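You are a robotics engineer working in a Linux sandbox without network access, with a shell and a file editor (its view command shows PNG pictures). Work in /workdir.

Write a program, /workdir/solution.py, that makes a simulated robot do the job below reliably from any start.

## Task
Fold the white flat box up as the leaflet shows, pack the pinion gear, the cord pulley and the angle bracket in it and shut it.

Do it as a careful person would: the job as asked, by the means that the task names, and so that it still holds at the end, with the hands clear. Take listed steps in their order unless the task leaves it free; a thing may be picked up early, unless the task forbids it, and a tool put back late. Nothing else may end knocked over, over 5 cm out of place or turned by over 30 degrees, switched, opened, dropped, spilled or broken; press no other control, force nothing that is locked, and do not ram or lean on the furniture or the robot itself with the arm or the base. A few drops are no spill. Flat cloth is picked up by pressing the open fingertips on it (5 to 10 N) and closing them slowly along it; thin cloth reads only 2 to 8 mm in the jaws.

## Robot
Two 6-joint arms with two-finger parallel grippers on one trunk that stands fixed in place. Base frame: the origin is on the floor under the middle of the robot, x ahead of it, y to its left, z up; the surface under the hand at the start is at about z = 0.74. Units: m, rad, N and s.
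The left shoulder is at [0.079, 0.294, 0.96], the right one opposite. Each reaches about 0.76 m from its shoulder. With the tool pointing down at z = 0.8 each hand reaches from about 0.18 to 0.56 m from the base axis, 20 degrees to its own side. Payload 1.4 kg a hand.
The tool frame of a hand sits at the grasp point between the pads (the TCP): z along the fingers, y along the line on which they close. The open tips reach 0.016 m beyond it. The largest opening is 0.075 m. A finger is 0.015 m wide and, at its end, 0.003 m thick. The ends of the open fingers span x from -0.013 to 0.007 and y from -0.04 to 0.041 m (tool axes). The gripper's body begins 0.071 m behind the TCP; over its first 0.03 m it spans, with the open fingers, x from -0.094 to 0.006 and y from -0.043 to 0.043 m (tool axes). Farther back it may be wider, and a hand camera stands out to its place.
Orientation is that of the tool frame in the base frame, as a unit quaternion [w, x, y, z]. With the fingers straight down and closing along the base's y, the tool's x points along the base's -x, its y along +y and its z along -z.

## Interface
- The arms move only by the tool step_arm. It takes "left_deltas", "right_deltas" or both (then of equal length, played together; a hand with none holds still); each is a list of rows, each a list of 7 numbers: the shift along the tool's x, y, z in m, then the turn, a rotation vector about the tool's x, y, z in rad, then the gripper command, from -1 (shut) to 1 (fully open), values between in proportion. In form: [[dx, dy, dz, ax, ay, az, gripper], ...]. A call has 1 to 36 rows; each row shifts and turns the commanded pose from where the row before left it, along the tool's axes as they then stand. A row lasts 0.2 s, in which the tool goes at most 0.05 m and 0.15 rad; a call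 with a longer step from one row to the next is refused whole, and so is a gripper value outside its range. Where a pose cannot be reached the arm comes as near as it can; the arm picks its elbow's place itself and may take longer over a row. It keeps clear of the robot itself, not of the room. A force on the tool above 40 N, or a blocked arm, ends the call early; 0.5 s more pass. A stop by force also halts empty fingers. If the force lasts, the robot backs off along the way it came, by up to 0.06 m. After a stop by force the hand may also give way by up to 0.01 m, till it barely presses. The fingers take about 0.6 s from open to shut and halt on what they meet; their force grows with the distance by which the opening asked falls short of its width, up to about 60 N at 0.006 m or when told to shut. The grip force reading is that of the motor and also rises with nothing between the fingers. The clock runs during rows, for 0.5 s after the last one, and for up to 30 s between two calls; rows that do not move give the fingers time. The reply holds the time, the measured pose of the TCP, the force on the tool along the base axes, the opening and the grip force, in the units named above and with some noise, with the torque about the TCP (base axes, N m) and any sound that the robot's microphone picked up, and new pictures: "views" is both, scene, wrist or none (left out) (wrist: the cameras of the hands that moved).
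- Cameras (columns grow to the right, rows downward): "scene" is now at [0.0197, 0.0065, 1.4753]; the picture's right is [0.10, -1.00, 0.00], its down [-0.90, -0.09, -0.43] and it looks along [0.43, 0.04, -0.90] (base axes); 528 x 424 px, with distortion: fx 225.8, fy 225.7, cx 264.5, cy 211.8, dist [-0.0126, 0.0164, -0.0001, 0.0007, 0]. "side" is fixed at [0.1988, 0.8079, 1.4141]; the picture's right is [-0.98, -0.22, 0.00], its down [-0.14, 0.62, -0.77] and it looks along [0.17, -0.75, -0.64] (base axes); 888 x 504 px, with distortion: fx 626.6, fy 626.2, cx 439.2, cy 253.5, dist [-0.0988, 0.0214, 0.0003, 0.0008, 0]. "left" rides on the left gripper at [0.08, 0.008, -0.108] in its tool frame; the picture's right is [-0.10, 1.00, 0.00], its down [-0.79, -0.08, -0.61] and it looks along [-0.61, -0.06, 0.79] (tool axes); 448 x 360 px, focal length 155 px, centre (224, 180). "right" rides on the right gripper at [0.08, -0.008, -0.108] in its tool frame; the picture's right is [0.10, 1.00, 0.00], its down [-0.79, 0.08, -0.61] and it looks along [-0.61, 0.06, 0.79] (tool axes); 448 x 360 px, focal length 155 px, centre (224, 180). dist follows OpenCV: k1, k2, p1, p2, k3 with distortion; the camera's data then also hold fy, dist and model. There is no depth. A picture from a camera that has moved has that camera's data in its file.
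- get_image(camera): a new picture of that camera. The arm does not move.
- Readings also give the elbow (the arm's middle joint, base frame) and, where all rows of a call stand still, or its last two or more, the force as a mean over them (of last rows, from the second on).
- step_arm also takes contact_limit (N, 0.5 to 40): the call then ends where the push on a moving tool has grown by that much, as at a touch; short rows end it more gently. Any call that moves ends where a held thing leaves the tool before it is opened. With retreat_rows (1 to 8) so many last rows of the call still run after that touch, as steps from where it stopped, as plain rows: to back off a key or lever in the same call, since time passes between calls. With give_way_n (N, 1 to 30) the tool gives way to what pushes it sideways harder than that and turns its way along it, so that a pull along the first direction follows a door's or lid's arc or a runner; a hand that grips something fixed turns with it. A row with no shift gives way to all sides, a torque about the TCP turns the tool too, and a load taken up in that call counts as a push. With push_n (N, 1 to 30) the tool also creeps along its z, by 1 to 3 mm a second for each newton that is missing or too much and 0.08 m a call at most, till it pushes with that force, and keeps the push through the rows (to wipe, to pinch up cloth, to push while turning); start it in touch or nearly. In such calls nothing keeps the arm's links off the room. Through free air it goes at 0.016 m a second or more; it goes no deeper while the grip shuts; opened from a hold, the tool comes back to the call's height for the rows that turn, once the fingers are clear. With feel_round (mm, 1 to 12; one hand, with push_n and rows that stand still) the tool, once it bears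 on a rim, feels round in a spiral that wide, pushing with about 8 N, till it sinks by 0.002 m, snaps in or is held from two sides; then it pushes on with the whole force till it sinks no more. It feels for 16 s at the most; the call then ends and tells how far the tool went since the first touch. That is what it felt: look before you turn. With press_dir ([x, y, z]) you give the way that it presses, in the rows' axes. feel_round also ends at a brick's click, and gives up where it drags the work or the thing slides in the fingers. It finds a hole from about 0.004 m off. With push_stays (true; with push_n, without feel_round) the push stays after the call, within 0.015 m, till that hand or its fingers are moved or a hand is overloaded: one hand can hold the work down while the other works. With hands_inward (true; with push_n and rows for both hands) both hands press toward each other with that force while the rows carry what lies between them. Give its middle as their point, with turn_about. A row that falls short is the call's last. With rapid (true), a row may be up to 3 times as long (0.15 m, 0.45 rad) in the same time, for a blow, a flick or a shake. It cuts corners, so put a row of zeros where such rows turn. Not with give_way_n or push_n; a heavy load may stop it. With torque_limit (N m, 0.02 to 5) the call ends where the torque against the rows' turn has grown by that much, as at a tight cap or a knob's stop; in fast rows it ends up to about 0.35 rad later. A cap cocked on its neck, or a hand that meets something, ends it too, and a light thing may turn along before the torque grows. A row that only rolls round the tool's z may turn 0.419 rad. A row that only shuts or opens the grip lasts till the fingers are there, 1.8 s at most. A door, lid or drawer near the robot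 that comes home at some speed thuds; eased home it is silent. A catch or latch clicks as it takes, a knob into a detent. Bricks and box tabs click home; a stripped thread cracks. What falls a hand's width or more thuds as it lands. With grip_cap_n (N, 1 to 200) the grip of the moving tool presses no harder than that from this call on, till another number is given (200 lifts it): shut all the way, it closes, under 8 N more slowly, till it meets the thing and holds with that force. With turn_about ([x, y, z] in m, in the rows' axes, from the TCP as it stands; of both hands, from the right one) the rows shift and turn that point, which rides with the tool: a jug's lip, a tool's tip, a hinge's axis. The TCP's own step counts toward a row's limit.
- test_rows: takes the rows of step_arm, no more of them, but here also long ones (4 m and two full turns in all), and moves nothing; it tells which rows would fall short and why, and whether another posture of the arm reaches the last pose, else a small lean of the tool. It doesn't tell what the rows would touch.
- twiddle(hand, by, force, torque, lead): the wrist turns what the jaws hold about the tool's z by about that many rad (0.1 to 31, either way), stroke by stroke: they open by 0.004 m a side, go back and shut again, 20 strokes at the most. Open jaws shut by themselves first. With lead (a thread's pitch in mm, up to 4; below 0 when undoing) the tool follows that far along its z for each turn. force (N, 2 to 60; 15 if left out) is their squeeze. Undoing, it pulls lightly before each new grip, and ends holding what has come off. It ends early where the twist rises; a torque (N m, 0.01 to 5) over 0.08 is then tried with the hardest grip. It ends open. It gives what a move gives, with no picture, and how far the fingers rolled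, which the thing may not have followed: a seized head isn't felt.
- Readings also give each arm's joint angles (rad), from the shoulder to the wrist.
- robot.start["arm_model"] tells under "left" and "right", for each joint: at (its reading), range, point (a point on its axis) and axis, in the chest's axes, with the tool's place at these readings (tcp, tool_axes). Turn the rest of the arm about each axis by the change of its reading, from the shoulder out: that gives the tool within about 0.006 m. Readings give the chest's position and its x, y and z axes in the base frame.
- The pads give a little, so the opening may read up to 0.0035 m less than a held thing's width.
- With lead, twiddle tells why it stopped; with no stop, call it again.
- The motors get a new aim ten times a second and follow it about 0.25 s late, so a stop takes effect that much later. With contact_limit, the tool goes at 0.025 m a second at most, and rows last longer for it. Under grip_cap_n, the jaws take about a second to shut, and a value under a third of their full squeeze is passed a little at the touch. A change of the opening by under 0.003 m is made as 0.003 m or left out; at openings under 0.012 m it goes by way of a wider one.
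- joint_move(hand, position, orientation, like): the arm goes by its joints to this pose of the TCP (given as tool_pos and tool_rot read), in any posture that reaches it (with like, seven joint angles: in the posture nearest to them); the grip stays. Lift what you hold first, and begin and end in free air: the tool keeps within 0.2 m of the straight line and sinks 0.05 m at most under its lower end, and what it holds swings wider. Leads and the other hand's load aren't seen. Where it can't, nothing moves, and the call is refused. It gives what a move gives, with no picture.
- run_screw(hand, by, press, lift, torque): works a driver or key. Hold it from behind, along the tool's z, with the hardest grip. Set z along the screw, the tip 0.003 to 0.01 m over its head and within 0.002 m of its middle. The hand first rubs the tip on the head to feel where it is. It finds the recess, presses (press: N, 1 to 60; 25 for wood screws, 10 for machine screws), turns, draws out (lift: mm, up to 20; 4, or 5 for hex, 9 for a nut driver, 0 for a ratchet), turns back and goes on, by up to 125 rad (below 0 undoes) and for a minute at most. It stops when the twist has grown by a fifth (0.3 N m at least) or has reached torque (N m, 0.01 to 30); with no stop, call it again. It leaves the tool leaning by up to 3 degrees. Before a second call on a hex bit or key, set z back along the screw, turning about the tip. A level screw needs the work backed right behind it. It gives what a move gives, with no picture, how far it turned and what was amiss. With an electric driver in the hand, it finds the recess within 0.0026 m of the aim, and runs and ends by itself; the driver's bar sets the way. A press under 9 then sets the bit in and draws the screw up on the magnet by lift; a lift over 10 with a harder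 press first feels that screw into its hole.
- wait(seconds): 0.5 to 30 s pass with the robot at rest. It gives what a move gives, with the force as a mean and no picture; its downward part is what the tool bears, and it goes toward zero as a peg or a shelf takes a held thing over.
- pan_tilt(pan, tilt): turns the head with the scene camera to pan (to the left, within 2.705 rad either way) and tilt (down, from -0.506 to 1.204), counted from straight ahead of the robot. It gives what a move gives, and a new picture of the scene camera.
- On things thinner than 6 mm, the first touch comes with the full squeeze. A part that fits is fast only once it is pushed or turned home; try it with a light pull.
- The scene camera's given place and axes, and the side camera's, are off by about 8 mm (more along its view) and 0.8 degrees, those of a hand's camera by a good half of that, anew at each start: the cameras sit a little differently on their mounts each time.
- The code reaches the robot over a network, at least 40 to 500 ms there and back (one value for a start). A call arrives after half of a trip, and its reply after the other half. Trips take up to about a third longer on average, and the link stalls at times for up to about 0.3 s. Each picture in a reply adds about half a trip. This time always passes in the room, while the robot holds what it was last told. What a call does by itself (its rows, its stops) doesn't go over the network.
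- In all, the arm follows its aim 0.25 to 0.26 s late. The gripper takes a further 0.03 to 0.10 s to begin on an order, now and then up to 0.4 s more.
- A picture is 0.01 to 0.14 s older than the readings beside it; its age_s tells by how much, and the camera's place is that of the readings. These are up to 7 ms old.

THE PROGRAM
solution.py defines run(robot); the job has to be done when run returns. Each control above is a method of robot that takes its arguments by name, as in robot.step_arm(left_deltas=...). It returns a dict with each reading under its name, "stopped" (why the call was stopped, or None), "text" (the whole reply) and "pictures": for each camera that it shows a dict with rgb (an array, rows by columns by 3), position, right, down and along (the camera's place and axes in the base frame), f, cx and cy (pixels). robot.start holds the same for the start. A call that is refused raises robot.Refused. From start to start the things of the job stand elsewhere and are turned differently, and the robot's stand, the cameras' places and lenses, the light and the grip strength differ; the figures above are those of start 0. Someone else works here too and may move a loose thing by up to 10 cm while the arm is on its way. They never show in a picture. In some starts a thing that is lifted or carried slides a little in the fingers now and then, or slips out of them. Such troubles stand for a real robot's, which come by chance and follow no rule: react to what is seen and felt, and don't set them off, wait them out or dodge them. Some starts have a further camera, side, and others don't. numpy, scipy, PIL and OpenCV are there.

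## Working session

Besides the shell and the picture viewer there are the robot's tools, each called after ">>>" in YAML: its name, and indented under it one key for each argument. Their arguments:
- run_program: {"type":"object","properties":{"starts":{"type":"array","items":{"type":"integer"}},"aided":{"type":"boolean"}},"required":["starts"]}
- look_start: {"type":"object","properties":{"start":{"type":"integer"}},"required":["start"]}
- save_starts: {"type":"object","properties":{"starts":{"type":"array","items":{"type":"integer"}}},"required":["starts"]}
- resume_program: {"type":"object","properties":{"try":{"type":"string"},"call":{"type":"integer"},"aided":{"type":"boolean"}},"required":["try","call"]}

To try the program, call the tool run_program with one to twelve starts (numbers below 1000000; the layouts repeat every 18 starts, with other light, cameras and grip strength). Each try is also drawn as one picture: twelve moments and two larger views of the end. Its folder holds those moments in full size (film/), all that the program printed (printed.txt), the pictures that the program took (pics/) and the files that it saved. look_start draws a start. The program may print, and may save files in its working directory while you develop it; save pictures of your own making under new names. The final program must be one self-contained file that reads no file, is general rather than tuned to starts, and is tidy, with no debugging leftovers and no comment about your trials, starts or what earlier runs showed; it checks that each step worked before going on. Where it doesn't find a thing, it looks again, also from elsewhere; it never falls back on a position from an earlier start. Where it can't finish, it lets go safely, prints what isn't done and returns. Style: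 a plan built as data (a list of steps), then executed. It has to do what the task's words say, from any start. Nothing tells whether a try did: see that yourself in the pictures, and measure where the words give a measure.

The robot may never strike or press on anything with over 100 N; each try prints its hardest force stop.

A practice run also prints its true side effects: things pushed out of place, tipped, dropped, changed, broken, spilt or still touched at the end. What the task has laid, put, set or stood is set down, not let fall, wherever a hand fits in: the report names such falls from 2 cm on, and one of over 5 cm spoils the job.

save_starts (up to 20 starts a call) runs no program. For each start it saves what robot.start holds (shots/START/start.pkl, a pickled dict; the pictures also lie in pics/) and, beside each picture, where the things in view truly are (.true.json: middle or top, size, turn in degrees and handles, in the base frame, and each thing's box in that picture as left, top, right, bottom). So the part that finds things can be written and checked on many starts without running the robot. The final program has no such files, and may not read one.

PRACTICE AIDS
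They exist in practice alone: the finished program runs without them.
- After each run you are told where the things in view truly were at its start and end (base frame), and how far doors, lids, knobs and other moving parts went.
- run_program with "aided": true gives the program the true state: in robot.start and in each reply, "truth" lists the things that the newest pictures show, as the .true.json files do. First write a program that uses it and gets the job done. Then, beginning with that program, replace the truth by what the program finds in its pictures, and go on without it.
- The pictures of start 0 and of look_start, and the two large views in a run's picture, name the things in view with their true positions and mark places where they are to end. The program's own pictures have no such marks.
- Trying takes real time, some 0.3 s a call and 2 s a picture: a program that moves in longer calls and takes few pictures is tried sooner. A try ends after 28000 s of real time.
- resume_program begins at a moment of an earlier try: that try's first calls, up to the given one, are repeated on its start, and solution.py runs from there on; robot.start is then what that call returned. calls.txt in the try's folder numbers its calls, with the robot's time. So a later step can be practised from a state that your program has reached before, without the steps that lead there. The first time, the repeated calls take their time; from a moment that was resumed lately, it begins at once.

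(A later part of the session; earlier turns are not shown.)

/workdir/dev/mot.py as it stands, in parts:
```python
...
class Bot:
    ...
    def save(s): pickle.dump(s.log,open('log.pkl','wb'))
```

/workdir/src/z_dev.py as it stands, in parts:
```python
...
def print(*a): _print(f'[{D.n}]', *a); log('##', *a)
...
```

```bash
cd /workdir; cat src/f_job.py src/j_plan.py src/z_dev.py; cat tmp/e4_ok.py
```

```text
# ---------------------------------------------------------------- the robot at the box

FACING = (0.358, 0.0, SQUARE)
SIDEWAYS = (0.37, -0.03, 0.0)
CARD = 3
PLATFORM = np.array(block(np.linspace(0.08, 0.16, 9), np.arange(-0.5, 0.5, 0.008), np.linspace(0.8, 0.855, 6)))
LOOKOUTS = [(0.36, 0.16, 0), (0.3, 0.15, 70), (0.42, 0.38, -30)]
SIGHTS = [((20, 30, 113), upright(30)), ((75, 30, 76), upright(0, 35)), ((50, 0, 75), upright(80, 0, -20)),
          ((30, 40, 64), upright(20, 0, 5)), ((60, 20, 74), upright(10, 15, -10))]


def home(hand):
    return Aim([0.3, -0.29 * SIGN[hand], 0.93], about_z(SQUARE) @ upright(), free=True)


class Job(Rig):
    """The arms, with what is known of the box and the parts and of what the hands hold."""

    def __init__(self, robot):
        super().__init__(robot)
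        self.eye = Tracker(self)
        self.parts = {}
        self.picked = None
        self.clasped = None

    def at(self, place, axes, grip, force=(0, 0, 0), spot=TIP, side=1, pose=None, **more):
        """An aim given in the box frame; side -1 mirrors it to the box's left half."""
        origin, frame = box_frame(self.eye.pose if pose is None else pose)
        frame, mirror = frame * [side, 1, 1], np.array([1, side, 1])
        return Aim(origin + frame @ place * MM, frame @ axes * mirror, grip * MM, frame @ force, spot * mirror, **more)

    def on(self, panel, angles, place, axes, *rest, **more):
        """An aim given on the flat blank and carried along with a panel."""
        turn, shift = fold(panel, angles)
        return self.at(turn @ place + shift, turn @ axes, *rest, **more)

    def in_box(self, point):
        origin, frame = box_frame(self.eye.pose)
        return (point - origin) @ frame / MM

    def tipped(self, aim, v, degrees):
        """An aim carried round a line on the table that runs along u; positive lifts the lid's end."""
        origin, frame = box_frame(self.eye.pose)
        pivot, turn = origin + frame[:, 1] * v * MM, rotation(frame[:, 0] * math.radians(degrees))
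        return aim.but(place=pivot + turn @ (aim.place - pivot), axes=turn @ aim.axes)

    def rise(self, hand, height=0.075):
        aim = self.arms[hand].aim
        return aim.eased(UP * max(0, TABLE + height - aim.place[2]))

    def over(self, hand, aim, height=0.075):
        """Up from where the hand is, and across to above an aim."""
        return [self.rise(hand, height), aim.eased(UP * max(0, TABLE + height - aim.place[2])).but(free=True)]

    def away(self, *hands):
        ways = {hand: [self.rise(hand), home(hand)] for hand in hands or HANDS
                if norm(self.arms[hand].aim.place - home(hand).place) > 0.02}
        if ways:
            self.move(ways, speed=0.03)

    def glance(self, camera, slid=0.003):
        """Fits the box, which may have slid by so much, to a new picture; returns whether it was there."""
        self.eye.loosen(slid)
        return self.eye.follow(camera, *self.eye.view(camera))

    def look(self, camera, slid=0.003):
        if not self.glance(camera, slid) and not self.glance('scene', slid):
            raise Trouble('the box is not as it should be')

    def stands(self, hinge, least):
        """Whether a hinge has been seen to stand at this angle or more."""
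        return self.eye.angle(hinge) >= least and self.eye.spread(hinge) < 7

    def check(self, hinge, least):
        if not self.stands(hinge, least):
            raise Trouble(f'the {hinge} stands at {self.eye.angle(hinge):.0f} degrees')

    def check_grip(self, hand, thing, least=1, most=4.5):
        if not least <= self.arms[hand].width / MM <= most:
            raise Trouble(f'the {hand} hand does not have the {thing}')

    def vantages(self):
        """Cameras to search with, round after round; the hands go elsewhere between the rounds."""
        self.away()
        yield 'scene', *HANDS
        for x, y, face in LOOKOUTS:
            self.move({hand: Aim([x, -y * SIGN[hand], 0.95], about_z(SQUARE + face * SIGN[hand]) @ upright(), free=True)
                       for hand in HANDS})
            yield 'scene', *HANDS


def find_box(job):
    for cameras in job.vantages():
        for camera in cameras:
            if job.eye.locate(camera, *job.eye.view(camera), range(-180, 180, 6), (0.37, 0), 0.24):
                return
    raise Trouble('the box is not to be seen')


def find_box_again(job, slid):
    """Looks for the box from the head, near where it should be and then anywhere."""
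    job.away()
    job.eye.loosen(slid)
    view, picture = job.eye.view('scene')
    x, y, yaw = job.eye.pose
    if not (job.eye.follow('scene', view, picture, needed=0.75)
            or job.eye.locate('scene', view, picture, yaw + np.arange(-60, 61, 6), (x, y), 0.14)):
        find_box(job)


def calibrate(job, sights):
    """Learns each arm's errors from pictures of the blank, which must lie still meanwhile."""
    eye = job.eye
    x, y, _ = eye.pose
    known, seen = (eye.state.copy(), eye.doubt.copy()), dict.fromkeys(HANDS, 0)
    for hand in HANDS:
        stand = (np.clip(x, 0.33, 0.36), SIGN[hand] * np.clip(SIGN[hand] * y, -0.07, 0.01), SQUARE)
        for place, axes in sights:
            job.move({hand: job.at(place, axes, OPEN / MM, side=SIGN[hand], pose=stand, free=True),
                      OTHER[hand]: home(OTHER[hand])}, rest=2)
            view, picture = eye.view(hand)
            eye.sight_fingertips(hand, view)
            seen[hand] += eye.follow(hand, view, picture)
    job.away()
    if min(seen.values()) < len(sights) - 1 or not job.glance('scene', 0):
        eye.adopt(*known)
        raise Trouble('the pictures of the blank do not agree')


# ---------------------------------------------------------------- moving the box

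def pivot_of(pose):
    """The point on the table about which the box is turned."""
    return np.array(pose[:2]) + 0.048 * about_z(pose[2])[:2, 1]


def azimuth(hand, x, y):
    return math.degrees(math.atan2(y + 0.3 * SIGN[hand], x - 0.06))


def drag(job, goal):
    """Slides the flat blank toward a pose under two fingertips, which go farther since they slip."""
    def aim(hand, share, height=CARD):
        turn = 1.15 * np.clip(wrap(goal[2] - start[2]), -40, 40) * (share - 0.5)
        middle = pivot_of(start) + 1.15 * share * (pivot_of(goal) - pivot_of(start))
        x, y = middle - 0.08 * SIGN[hand] * about_z(turn)[:2, 1]
        outward = about_z(azimuth(hand, x, y))
        tilt = np.interp(math.hypot(x - 0.06, y + 0.3 * SIGN[hand]), [0.42, 0.56], [0, 32])
        axes = about_z(SQUARE + turn) @ upright(0, 4 * SIGN[hand], np.interp(x, [0.27, 0.33], [14, 0]))
        return Aim([x, y, TABLE + height * MM], outward @ about_y(-tilt) @ outward.T @ axes, 0)

    start = job.eye.pose
    job.move({hand: job.over(hand, aim(hand, 0), 0.06) for hand in HANDS})
    job.look('right')
    start = job.eye.pose
    job.move({hand: [aim(hand, 0, 10), aim(hand, 0).but(force=-7 * UP)] for hand in HANDS})
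    ways = {}
    for hand in HANDS:
        job.eye.feel(hand, CARD * MM)
        way = aim(hand, 1).place - aim(hand, 0).place
        force = 2.2 * way / (norm(way) + 0.003) - 4 * UP
        ways[hand] = [aim(hand, share).but(force=force) for share in np.linspace(0, 1, 5)]
        ways[hand] += [None, aim(hand, 1).but(force=-3 * UP)]
    job.move(ways, speed=0.014)
    yaw = start[2] + np.clip(wrap(goal[2] - start[2]), -40, 40)
    job.eye.expect_at((*(pivot_of(goal) - pivot_of((0, 0, yaw))), yaw))
    find_box_again(job, 0.012)


def side_pinch(job, hand, v, grip=0, u=106, pose=None):
    """The jaws astride a standing side, v mm from its middle."""
    toward = np.sign(v)
    axes = pointing((-cos(25), toward * sin(25), 0), (0, toward, 0))
    return job.on('right side', {'right side': 91}, (u, abs(v), 0), axes, grip, side=SIGN[hand], pose=pose)


def take_side(job, hand, v):
    job.move({hand: [job.rise(hand), side_pinch(job, hand, v, 32, 150).but(free=True)]})
    job.look(hand)
    job.move({hand: side_pinch(job, hand, v, 32)})
    job.move({hand: [side_pinch(job, hand, v, 12), side_pinch(job, hand, v), None]}, rest=2)
    job.check_grip(hand, f'{hand} side')


def carry(job, goal):
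    """Slides the box to a pose by its right side."""
    job.away('left')
    take_side(job, 'right', 15)
    start = job.eye.pose
    turn, poses = wrap(goal[2] - start[2]), []
    for share in np.linspace(0, 1, 7)[1:]:
        yaw, bow = start[2] + turn * share, [0.015 * sin(180 * share) * abs(turn) / 90, 0]
        middle = pivot_of(start) + (pivot_of(goal) - pivot_of(start)) * share - bow
        poses.append((*(middle - pivot_of((0, 0, yaw))), yaw))
    job.move({'right': [side_pinch(job, 'right', 15, pose=pose) for pose in poses]}, turn=0.1, rest=2)
    job.eye.expect_at(goal)
    job.move({'right': [side_pinch(job, 'right', 15, 25), None, side_pinch(job, 'right', 15, 25, 150)]})
    job.look('right')


def bring(job, goal, near, turned):
    """Moves the box until it lies within so many m and degrees of a pose."""
    for _ in range(7):
        pose = job.eye.pose
        if norm(pose[:2] - goal[:2]) < near and abs(wrap(pose[2] - goal[2])) < turned:
            return
        if job.eye.angle('right side') > 60:
            carry(job, goal)
        else:
            drag(job, goal)
    raise Trouble('the box does not come to its place')


def hold(job, hand, place, axes, push, side=1, look=True):
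    """Pins the box to the table with shut fingertips; returns the aim that does so."""
    def aim(height, force=(0, 0, 0)):
        return job.at((*place, CARD + height), axes, 0, force, side=side)

    job.move({hand: job.over(hand, aim(0))})
    if look:
        job.look(hand, 0.008)
    job.move({hand: [aim(8), aim(0, -push * UP)]})
    job.eye.feel(hand, CARD * MM)
    return job.arms[hand].aim


def braced(held, aims, share):
    """The holding hand's aims, pushing back against a share of what the other hand pushes."""
    return [held.but(force=held.force - share * aim.force * [1, 1, 0]) for aim in aims]


# ---------------------------------------------------------------- the plan

Step = namedtuple('Step', 'text skill arguments hinges', defaults=((), ()))
FRONT = ('front wall', 'wall top', 'inner wall')
PLAN = [
    Step('find the flat box', find_box),
    Step("learn the arms' errors", calibrate, (SIGHTS[:3],)),
    Step('set the pinion gear aside', park, ('pinion gear',)),
    Step('set the cord pulley aside', park, ('cord pulley',)),
    Step('set the angle bracket aside', park, ('angle bracket',)),
    Step('bring the box before the robot', bring, (FACING, 0.02, 6)),
    Step("refine the arms' errors", calibrate, (SIGHTS[2:],)),
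    Step('stand the right side up', stand_side, ('right',), ('right side',)),
    Step('stand the left side up', stand_side, ('left',), ('left side',)),
    Step('turn the right ears in', fold_ears, ('right',), ('right back ear', 'right front ear')),
    Step('turn the left ears in', fold_ears, ('left',), ('left back ear', 'left front ear')),
    Step("crease the front wall's top", crease_top, (), ('wall top',)),
    Step("crease the front wall's foot", crease_foot, (), FRONT[:2]),
    Step('roll the front over the ears', roll_front, (), FRONT),
    Step('press the tabs into their slots', seat_tabs, (), FRONT),
    Step('pack the pinion gear', pack, ('pinion gear',)),
    Step('pack the cord pulley', pack, ('cord pulley',)),
    Step('pack the angle bracket', pack, ('angle bracket',)),
    Step('raise the back', raise_back, (), ('back wall',)),
    Step("fold the lid's right wing in", fold_wing, ('right', 25, (0.36, -0.09, 25)), ('right lid wing',)),
    Step("fold the lid's left wing in", fold_wing, ('left', 20, (0.47, -0.09, 10)), ('left lid wing',)),
    Step("fold the lid's flap in", fold_flap, ((0.39, -0.1, -30),), ('lid flap',)),
    Step('shut the lid', shut_lid, ((0.37, -0.02, 0),), ('back wall', 'lid')),
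]
TRIES = 4


def let_go(job):
    """Sets down what is carried, opens the jaws and takes the hands home."""
    grasp = job.picked
    if grasp and job.arms[grasp.hand].width > 0.012:
        job.move({grasp.hand: grasp.aim(job.arms[grasp.hand].aim.place[2] - grasp.aim().place[2])})
        set_down(job, grasp)
    job.picked = job.clasped = None
    ways = {}
    for hand, arm in job.arms.items():
        loose = arm.aim.eased().but(grip=min(OPEN, arm.width + 0.016))
        back = [loose.moved(-depth * loose.axes[:, 2], grip=OPEN) for depth in (0.02, 0.045) if loose.place[2] < 0.92]
        ways[hand] = [arm.aim.eased(), loose, loose] + arm.reachable(back)
    job.move(ways, cap=200)
    job.away()


def recover(job, step):
    """Lets go and looks afresh at the box, above all at the hinges that the step works."""
    let_go(job)
    job.parts = {}
    if step.skill is not find_box:
        job.eye.expect({hinge: job.eye.angle(hinge) for hinge in step.hinges}, 40)
        find_box_again(job, 0.01)


def attempt(job, step):
    for tried in range(TRIES):
        try:
            if tried:
                recover(job, step)
            step.skill(job, *step.arguments)
            return True
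        except (Trouble, job.robot.Refused) as trouble:
            print(f'Could not {step.text}: {trouble}')
    return False


def execute(job, steps):
    for i, step in enumerate(steps):
        if not attempt(job, step):
            print('Not done: ' + '; '.join(left.text for left in steps[i:]) + '.')
            try:
                let_go(job)
            except (Trouble, job.robot.Refused) as trouble:
                print(f'Could not take the hands clear: {trouble}')
            return
    print('The box is folded, packed and shut.')


def run(robot):
    execute(Job(robot), PLAN)


# ================================================================ development add-on
import sys, pickle, glob, os, time, traceback
np.set_printoptions(precision=1, suppress=True, linewidth=250)
class D: n = 0; T = {}; shown = {}; clock = 0; job = None; f = None
def log(*a):
    D.f = D.f or open('log.txt', 'w'); D.f.write(' '.join(map(str, a)) + '\n'); D.f.flush()
def short(n): return ''.join(w[0] for w in n.split())
def ints(v): return '[' + ' '.join(str(int(round(x))) for x in v) + ']'
_call = Rig.call
def call(s, control, **k):
    r = _call(s, control, **k); D.n += 1; D.clock = r.get('clock', D.clock)
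    for t in r.get('truth') or []:
        if 'centre' in t: D.T[t['name'].replace('white flat box ', '')] = dict(t, at=D.n)
    extra = [l for l in r['text'].split('\n') if l and not l.startswith(('clock', 'left_', 'right_', 'chest', 'head', 'left joints', 'right joints', 'truth', 'stops so'))]
    if extra and control != 'get_image': log('   !!', D.n, [e[:150] for e in extra])
    return r
Rig.call = call
def force(a):
    J = a.chain.jacobian(a.joints, a.aim.spot)[:3]; w = 1 / (STIFFNESS * FRICTION)
    return np.linalg.lstsq(J.T * w[:, None], w * STIFFNESS * (a.sent - a.joints), rcond=None)[0]
def truths():
    out = []
    for n, t in D.T.items():
        v = (f"{short(n)}={t['now']:.0f}" if n in HINGES else f"box{ints(np.array(t['centre'][:2]) * 1e3)}{t['yaw']:.0f}" + (f" t{t['tilt']}" if t['tilt'] else '') if n == 'white flat box'
             else f"{n.split()[1]}{ints(np.array(t['centre']) * 1e3)}" if n in PARTS else None)
        key = np.array([t['now']] if n in HINGES else [*np.array(t['centre']) * 1e3, t.get('yaw', 0) * (n not in PARTS)])
        if v and abs(key - D.shown.get(n, 0)).max() >= 1.5: out.append(v); D.shown[n] = key
    return ' '.join(out)
def caller():
    f = sys._getframe(2)
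    while f.f_code.co_name in ('work', 'move', 'look', 'glance', 'both'): f = f.f_back
    return f.f_code.co_name
_move = Rig.move
def move(s, ways, *a, **k):
    _move(s, ways, *a, **k); who = caller()
    if who in SPY and D.T: s.call('get_image', camera=SPY[who] or next(iter(ways)))
    B = box_frame(s.eye.pose)[1]
    if who not in ('away', 'calibrate'):
        log(f'{D.n:3d} {who}', *[f"{h[0]}{ints(s.in_box(a.true_place()))}" + (f"F{ints(force(a) @ B)}" if a.aim.force.any() or abs(force(a)).max() > 4.5 else '') + f"w{a.width * 1e3:.1f}"
                                 for h, a in s.arms.items() if h in ways], truths())
Rig.move = move
def frozen(job):
    return dict(state=job.eye.state.copy(), doubt=job.eye.doubt.copy(), parts={n: tuple(p) for n, p in job.parts.items()}, clasped=job.clasped, clicks=job.clicks,
                picked=job.picked and dict(job.picked.__dict__), n=D.n, T=dict(D.T), clock=D.clock,
                arms={h: copy.deepcopy({**a.__dict__, 'chain': a.chain.__dict__, 'aim': a.aim.__dict__}) for h, a in job.arms.items()})
def thawed(robot, d):
    job = Job.__new__(Job); job.robot = robot; job.arms = {}; job.clicks = d['clicks']; job.clasped = d['clasped']
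    job.parts = {n: Sighting(*p) for n, p in d['parts'].items()}; job.picked = d['picked'] and Grasp(**d['picked'])
    for h, x in d['arms'].items():
        a = job.arms[h] = Arm.__new__(Arm); a.__dict__ = dict(x); a.chain = Chain.__new__(Chain); a.chain.__dict__ = x['chain']; a.aim = Aim(**x['aim'])
    job.eye = Tracker.__new__(Tracker); job.eye.rig = job; job.eye.state, job.eye.doubt = d['state'], d['doubt']; D.n, D.T, D.clock = d['n'], d['T'], d['clock']
    return job
_follow = Tracker.follow
def follow(s, name, view, picture, needed=0.55):
    who = caller(); before = frozen(s.rig); unsure = [h for h in HINGES if s.spread(h) > 9]; p0 = s.pose; t0 = time.process_time()
    ok = _follow(s, name, view, picture, needed)
    if who == 'locate' and not ok: return ok
    pickle.dump(dict(before, cam=name, picture={k: v for k, v in picture.items() if k != 'rgb'}), open(f'{D.n:03d}.look', 'wb'))
    b = D.T.get('white flat box'); miss = ints((s.pose - [*b['centre'][:2], b['yaw']]) * [1e3, 1e3, 1]) if b else ints(s.pose * [1e3, 1e3, 1])
    hs = [f"{short(h)}~{s.angle(h):.0f}/{s.spread(h):.0f}" + (f"({D.T[h]['now']:.0f})" if h in D.T else '') for h in HINGES
          if h in unsure or (h in D.T and D.T[h]['at'] == D.n and abs(D.T[h]['now'] - s.angle(h)) > 5)]
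    log(f'{D.n:3d}   see {name[0]} {"ok" if ok else "NO"} {s.agreement[0]:.0f}/{s.agreement[1]:.0f} d{ints((s.pose - p0) * [1e3, 1e3, 1])} e{miss}', *hs, truths())
    return ok
Tracker.follow = follow
_feel = Tracker.feel
def feel(s, hand, height):
    log('      dz', hand[0], round((TABLE + height - s.rig.arms[hand].true_place()[2]) * 1e3, 1)); return _feel(s, hand, height)
Tracker.feel = feel
_find = find_part
def find_part(name, view):
    seen = _find(name, view); t = D.T.get(name)
    if seen or sys._getframe(1).f_code.co_name != 'survey':
        log('      part', name.split()[1], seen and f"{ints([seen.x * 1e3, seen.y * 1e3, seen.yaw])} m{seen.match:.2f}", t and ints([t['centre'][0] * 1e3, t['centre'][1] * 1e3, t['yaw']]))
    return seen
_attempt = attempt
def attempt(job, step):
    i = [s.text for s in PLAN].index(step.text); pickle.dump(dict(frozen(job), step=i), open(f'm{i:02d}.state', 'wb')); log(f'== {i} {step.text} (call {D.n}, {D.clock:.0f} s)')
    return _attempt(job, step)
_print = print
def print(*a): _print(f'[{D.n}]', *a); log('##', *a)
def run(robot):
    first = 0
    if robot.start['clock'] > 1:
        def far(d): return abs(d['clock'] - robot.start['clock']) * .01 + sum(norm(d['arms'][h]['joints'] - np.array(robot.start[f'{h}_joint angles'])[JOINTS]) for h in HANDS)
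        d, fn = min(((pickle.load(open(fn, 'rb')), fn) for fn in glob.glob('/workdir/runs/*/m[0-9][0-9].state')), key=lambda x: (round(far(x[0]), 4), x[1], -x[0]['step']))
        job, first = thawed(robot, d), d['step']; log('resumed', fn, round(far(d), 3))
    else:
        job = Job(robot)
    execute(job, PLAN[first:STOP])
    if STOP: pickle.dump(dict(frozen(job), step=STOP), open(f'm{STOP:02d}.state', 'wb')); log(f'== {STOP} (call {D.n})')
    if D.T: job.call('get_image', camera='scene')
    D.shown = {}; log('end', f'{D.clock:.0f} s', truths())
SPY = {}; STOP = None
N7=('back wall','lid','lid flap','left lid wing','right lid wing')
class J2(Job):
    bend=0
    def lid(s,e,**more):
        b=min(e-s.bend*min(1,e/50),88); return {'back wall':b,'lid':e-b,**{k.replace('_',' '):v for k,v in more.items()}}
    def rim(s,g=0,z=19,N=3,tilt=0,box=None): return s.tipped(s.raw((0,-59.3,z),hand(-90),0,g,(0,0,-N),box=box),(-64,0),tilt,box)
    def clasp(s):
        s.move(right=[s.rise('right',.09),s.rim(.03,62,0).but(free=True),s.rim(.03,N=0)]); s.move(touch=True,hold=2,right=[s.rim(.016,N=0),s.rim(N=0),s.rim()])
    def slide(s,goal,**other):
        goal=np.array(goal,float); s.move(touch=True,w=.1,hold=2,right=[s.rim(N=2,box=goal)],**other); s.box=goal
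    def raise_back(s):
        s.bend=9
        def under(e,f=0,out=0,v=222):
            Q,t=panel('lid',s.lid(e)); return s.raw(Q@[0,v,-1.4-out]+t,hand(-90,np.interp(e,[30,90],[-57,-40])),-FI,0,f*Q[:,2],.005)
        low=lambda v:under(0,0,-12,v)
        s.clasp(); s.move(touch=True,w=.06,right=s.rim(N=2,tilt=10),left=s.over('left',low(268),.06)); s.pic('left','l'); s.rep2('tilted',*N7)
        s.move(touch=True,left=low(224)); s.move(touch=True,right=s.rim(N=6,tilt=-1),left=under(18,1)); s.pic('left','l'); s.rep2('level',*N7)
        s.move(touch=True,hold=3,left=[under(e,1.3) for e in (35,50,65,80,95,108)]); s.note(s.rb.wait(seconds=4)); s.pic('scene','c'); s.rep2('up',*N7)
        s.move(touch=True,left=[under(85,.5),under(62),under(45),under(45,0,0,290)],right=s.rim())
    def fold_wing(s,k,be,box):
        n=('right' if k>0 else 'left')+' lid wing'; R=axes((-k*sin(be),-cos(be),0),(k*cos(be),-sin(be),0)); s.slide(box,left=s.home('left')); e=s.rest()
        def at(w,g=0,back=0):
            Q,t=panel(n,{**s.lid(e),n:w}); return s.raw(Q@(np.array([k*102,184,0])-back*R[:,2])+t,Q@R,0,g)
        s.move(left=[at(15,.036,50).but(free=True)]); s.pic('left','l'); s.move(left=at(15,.036)); s.move(touch=True,hold=2,left=[at(15,.012),at(15),None]); s.rep2('pinched',*N7)
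        way=s.upto('left',[at(w) for w in (45,75,105,135,*range(140,157,2))]); print('to',len(way))
        s.move(touch=True,w=.135,hold=2,left=way[:4]+way[-1:]); s.note(s.rb.wait(seconds=10)); s.pic('left','l'); s.rep2('turned',*N7)
        s.move(touch=True,w=.135,left=[at(125),at(96),at(96,.024),None,at(96,.024,55)]); s.pic('left','l'); s.rep2('rest',*N7); s.sync()
    def fold_flap(s,box):
        R=axes((sin(60),-cos(60),0),(cos(60),sin(60),0)); s.slide(box,left=s.home('left')); e0=s.rest()
        def at(e,f,g=0,back=0):
            Q,t=panel('lid flap',s.lid(e,lid_flap=f)); return s.raw(Q@(np.array([0,229,0])+back*np.array([-.4,.9,0]))+t,Q@R,0,g)
        s.move(left=[at(e0,5,.044,35).but(free=True)]); s.pic('left','l'); s.move(left=at(e0,5,.044)); s.move(touch=True,hold=2,left=[at(e0,5,.014),at(e0,5),None]); s.rep2('pinched',*N7)
        s.move(touch=True,w=.135,hold=3,left=[at(e0,35),at(e0-3,70),at(e0-8,107)]); s.pic('scene','c'); s.rep2('turned',*N7)
        s.move(touch=True,w=.135,left=[at(e0-3,80),at(e0,58),at(e0,58,.03),None,at(e0,58,.03,35)]); s.pic('left','l'); s.rep2('rest',*N7); s.sync()
    def vee(s,e,fwd=0,down=0,back=0,low=0,box=None):
        def spot(name,v,e): Q,t=panel(name,s.lid(e)); return Q@[0,v,-1.4]+t
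        S=np.interp(e,[122,159],[30,55]); E=max(e,104); d=spot('lid',100+S,E)-spot('back wall',np.interp(e,[122,159],[88,88]),E); g=np.linalg.norm(d)
        R=hand(-90,max(np.degrees(np.arctan2(-d[1],d[2])),np.interp(e,[60,104],[25,0]))-90)
        return s.raw(spot('lid',100+S,e)-back*R[:,2],R,-FI,g*1e-3,(0,-fwd,-down),at=-low*d[2]*1e-3*UP,box=box)
    def horn(s,v,z,f=0,down=0,lean=14): return s.raw((0,v,z),hand(-90,lean),grip=.006,force=(0,f,-down),off=TIP+[0,FI*.0055,0])
    def e(s): return s.T['back wall']['now']+s.T['lid']['now']
    def hook(s,lean,f): return s.raw((0,-64,np.interp(lean,[15,58],[20,28])),hand(-90,lean),-FI,np.interp(lean,[0,30],[.014,.02]),(0,f,0))
    def shut(s,box):
        s.slide(box,left=s.home('left')); e0=s.rest(); V,B,K=s.vee,s.horn,s.hook; way=((e0+5,1,0),(78,2.8,.5),(90,4,1.4),(98,6.5,3),(106,8,4.5))
        s.move(left=[V(e0,back=130).moved(.02*UP,free=True),V(e0,back=60),V(e0,back=10)])
        s.move(touch=True,hold=2,left=[V(*x) for x in way],right=[s.rim().but(force=K(0,.8*x[1]).force-2*UP) for x in way]); s.pic('right','r'); s.rep2('upright',*N7)
        s.insist(w=.1,right=[K(0,7),K(15,7.5),K(35,7.5),K(58,7.5)]); s.pic('right','r'); s.rep2('hooked',*N7)
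        for part in (((122,8,5.5),),((140,5.5,5.3),(152,3.5,4.9),(157,1.8,4.5),(157,1,4.3))):
            if s.T['white flat box']['tilt']>9: raise Trouble('tipped')
            s.insist(hold=2,left=[V(*x) for x in part],right=[K(58,x[1]-.6) for x in part]); s.pic('right','r'); s.rep2(f'vee{part[-1]}',*N7)
        old=s.box; s.sync(); a=K(58,0); s.insist(w=.13,right=[a.moved(-.035*a.R[:,2]+.002*UP,force=(0,0,0)),B(-95,56),B(-80,56)])
        s.pic('right','r'); s.rep2('ready',*N7); s.sync()
        if not 150<s.e()<164: raise Trouble('lid')
        for part in (((159,1.2,4.4,-72,56,.3,0),(159,1.8,4.6,-66,51,2,.3),(159,2.8,4.8,-59,47,3.5,.3)),((160,4.3,5.5,-49,44.5,5.3,0),),((164,4.3,9,-51,43.5,5.3,0),),((167,4.5,13,-52,43,5.3,0),),((168,5,18,-52,43,5,0),)):
            s.insist(v=.012,hold=2,left=[V(e,fw,d,0,.6*min(1,f/4),old) for e,fw,d,v,z,f,dn in part],right=[B(*x[3:]) for x in part]); s.pic('right','r'); s.rep2(f'tuck{part[-1]}',*N7)
            if s.e()>167: break
        s.move(touch=True,left=V(171,1.5,9),right=[B(-60,46),B(-85,56)]); s.pic('right','r'); s.rep2('alone',*N7); s.mark('tucked')
        if s.T['lid flap']['now']<80: raise Trouble('flap')
        s.move(touch=True,hold=3,left=V(181,1.5,20)); s.pic('right','r'); s.rep2('home',*N7); s.note(s.rb.wait(seconds=5))
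        s.move(touch=True,left=[V(180),V(180).moved([0,.008,.01]),V(180).moved([0,.02,.05])]); s.pic('right','r'); s.rep2('free',*N7); s.note(s.rb.wait(seconds=20)); s.pic('right','r'); s.rep2('free',*N7)
def run(robot):
    s=restore(robot,'/workdir/runs/052_start5/flap.state',J2); s.sync()
    s.shut((.37,-.02,0)); s.away(*H); s.note(s.rb.wait(seconds=10)); s.pic('scene','c'); s.rep2('end',*N7)
```

```bash
cd /workdir; ls runs/071_start17/pics | tr '\n' ' '; cat tmp/pics.py; ls runs | tail -15
```

```text
207_right.json 207_right.png 212_right.json 212_right.png 216_left.json 216_left.png 224_right.json 224_right.png 233_right.json 233_right.png 235_left.json 235_left.png 239_right.json 239_right.png 243_right.json 243_right.png 245_right.json 245_right.png 249_left.json 249_left.png 252_left.json 252_left.png 254_left.json 254_left.png 256_left.json 256_left.png 258_left.json 258_left.png 263_left.json 263_left.png 265_left.json 265_left.png 267_left.json 267_left.png 269_right.json 269_right.png 272_right.json 272_right.png 274_right.json 274_right.png 276_right.json 276_right.png 277_right.json 277_right.png 279_right.json 279_right.png 281_right.json 281_right.png 284_left.json 284_left.png 289_left.json 289_left.png 292_left.json 292_left.png 295_right.json 295_right.png 299_right.json 299_right.png 303_right.json 303_right.png 305_right.json 305_right.png 309_right.json 309_right.png 312_right.json 312_right.png 314_right.json 314_right.png 318_scene.json 318_scene.png 320_scene.json 320_scene.png 322_scene.json 322_scene.png 324_scene.json 324_scene.png 326_scene.json 326_scene.png 329_scene.json 329_scene.png 330_scene.json 330_scene.png 332_scene.json 332_scene.png 334_left.json 334_left.png 340_left.json 340_left.png 342_scene.json 342_scene.png 344_left.json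 344_left.png 350_left.json 350_left.png 353_scene.json 353_scene.png 355_left.json 355_left.png 356_scene.json 356_scene.png 361_left.json 361_left.png 364_scene.json 364_scene.png 366_right.json 366_right.png 370_scene.json 370_scene.png 372_scene.json 372_scene.png 373_left.json 373_left.png 374_scene.json 374_scene.png 376_scene.json 376_scene.png 378_scene.json 378_scene.png 380_scene.json 380_scene.png 382_scene.json 382_scene.png 384_scene.json 384_scene.png 386_scene.json 386_scene.png 387_right.json 387_right.png 389_scene.json 389_scene.png 391_scene.json 391_scene.png 393_scene.json 393_scene.png 395_scene.json 395_scene.png 396_right.json 396_right.png 398_scene.json 398_scene.png 400_scene.json 400_scene.png 402_scene.json 402_scene.png 404_scene.json 404_scene.png 405_right.json 405_right.png 407_scene.json 407_scene.png 409_scene.json 409_scene.png 411_scene.json 411_scene.png 413_scene.json 413_scene.png 416_scene.json 416_scene.png 418_right.json 418_right.png 422_scene.json 422_scene.png 425_scene.json 425_scene.png # python3 tmp/pics.py RUN cols scale name...   (name = prefix of a file in pics/, or film/NAME)
import sys,glob; from PIL import Image, ImageDraw
run=glob.glob(f'/workdir/runs/{sys.argv[1]}*')[0]; cols=int(sys.argv[2]); k=float(sys.argv[3]); ims=[]
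for n in sys.argv[4:]:
    for f in sorted(glob.glob(f'{run}/{n}*.png' if '/' in n else f'{run}/pics/{n}*.png')):
        a=Image.open(f).convert('RGB'); a=a.resize((int(a.width*k),int(a.height*k)),Image.LANCZOS); ImageDraw.Draw(a).text((3,3),f.split('/')[-1],fill='red'); ims.append(a)
w=max(a.width for a in ims); h=max(a.height for a in ims); c=Image.new('RGB',(w*min(cols,len(ims)),h*-(-len(ims)//cols)))
for i,a in enumerate(ims): c.paste(a,(w*(i%cols),h*(i//cols)))
c.save('/workdir/tmp/a.png')
063_start1
063_start10
063_start17
064_start1
065_start1
066_start1
067_start10
067_start17
067_start5
068_start14
069_start17
069_start3
069_start8
070_start17
071_start17
```

```bash
cd /workdir
python3 - <<'EOF'
from PIL import Image, ImageDraw
run='/workdir/runs/071_start17/pics/'
ims=[]
for n in ['395_scene','398_scene','400_scene','402_scene']:
    a=Image.open(run+n+'.png').convert('RGB'); print(a.size)
    a=a.crop((190,130,380,290)).resize((570,480),Image.LANCZOS); ImageDraw.Draw(a).text((3,3),n,fill='red'); ims.append(a)
for n in ['396_right','405_right']:
    a=Image.open(run+n+'.png').convert('RGB').resize((570,458),Image.LANCZOS); ImageDraw.Draw(a).text((3,3),n,fill='red'); ims.append(a)
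c=Image.new('RGB',(570*3,960))
for i,a in enumerate(ims): c.paste(a,(570*(i%3),480*(i//3)))
c.save('/workdir/tmp/a.png')
EOF
cat runs/060*/printed.txt | cut -c1-300
```

```text
(528, 424)
(528, 424)
(528, 424)
(528, 424)
   rest 43 3.0 0.8 True
237 upright l[ 1 58 63] F[ 0 -9 -4] w43.2 g1 r[  1 -54  19] F[ 0  6 -1] w8.6 g54 bw=91 l=18 lf=54? llw=91 rlw=92 box[377 -20 742] -1 t0
239 hooked l[ 0 54 62] F[ 0 -7 -4] w43.2 g1 r[  3 -63  28] F[0 5 2] w19.1 g2 bw=91 l=18 lf=54? llw=91 rlw=92 box[377 -23 741] -1 t0
241 vee(122, 8, 5.5) l[-1 47 56] F[-1 -5 -5] w43.2 g1 r[  3 -62  28] F[0 5 2] w19.1 g1 bw=91 l=40 lf=54 llw=91 rlw=92 box[377 -23 741] -1 t0
243 vee(157, 1, 4.3) l[-1 21 52] F[-1 -2 -5] w61.2 g1 r[  0 -67  24] F[ 0  1 -1] w18.7 g0 bw=91 l=69 lf=55 llw=91 rlw=92 box[377 -26 741] -1 t0
245 ready l[-4 23 52] F[-1 -2 -4] w61.2 g0 r[  0 -81  55] F[ 0  0 -1] w7.6 g0 bw=91 l=69 lf=55 llw=91 rlw=92 box[377 -26 741] -1 t0
247 tuck(159, 2.8, 4.8, -59, 47, 3.5, 0.3) l[-4 20 52] F[ 0 -4 -4] w60.8 g0 r[  0 -59  44] F[ 0  4 -1] w7.2 g0 bw=91 l=70 lf=91 llw=91 rlw=92 box[377 -28 741] -1 t0
249 tuck(160, 4.3, 5.5, -49, 44.5, 5.3, 0) l[-4 20 52] F[-1 -5 -6] w60.8 g0 r[  0 -49  43] F[ 0  5 -1] w7.2 g0 bw=90 l=70 lf=112 llw=91 rlw=92 box[378 -28 741] -1 t0
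251 tuck(164, 4.3, 9, -51, 43.5, 5.3, 0) l[-3 20 52] F[ -1  -6 -11] w60.8 g0 r[  1 -49  43] F[0 5 0] w6.8 g0 bw=90 l=70 lf=112 llw=91 rlw=92 box[378 -28 741] -1 t0
253 tuck(167, 4.5, 13, -52, 43, 5.3, 0) l[-3 20 52] F[ -1  -7 -16] w61.2 g0 r[  1 -49  43] F[0 5 0] w6.8 g0 bw=91 l=71 lf=111 llw=91 rlw=92 box[378 -28 741] -1 t0
255 tuck(168, 5, 18, -52, 43, 5, 0) l[-4 19 50] F[ -1  -7 -21] w61.2 g1 r[  1 -49  42] F[0 5 0] w6.5 g0 bw=90 l=73 lf=111 llw=91 rlw=92 box[378 -28 741] -1 t0
257 alone l[-4 18 34] F[-1 -1 -7] w61.2 g0 r[  3 -85  57] F[-1  0  1] w7.6 g0 bw=90 l=94 lf=87 llw=91 rlw=92 box[376 -29 741] -1 t0
MARK tucked call 257 clock 546.1
259 home l[-5 15 35] F[ -1  -2 -22] w58.3 g1 r[  3 -85  57] F[-1  0  1] w7.6 g0 bw=91 l=93 lf=88 llw=91 rlw=92 box[376 -29 741] -1 t0
262 free l[ 0 28 87] F[0 1 3] w58.3 g0 r[  2 -85  57] F[-1  0  1] w7.6 g0 bw=86 l=95 lf=84 llw=91 rlw=92 box[375 -32 741] -1 t0
264 free l[ 0 28 87] F[0 1 3] w58.3 g0 r[  2 -85  57] F[-1  0  1] w7.6 g0 bw=86 l=95 lf=84 llw=91 rlw=92 box[375 -32 741] -1 t0
267 end bw=86 l=95 lf=84 llw=91 rlw=92 box[375 -32 741] -1 t0
```

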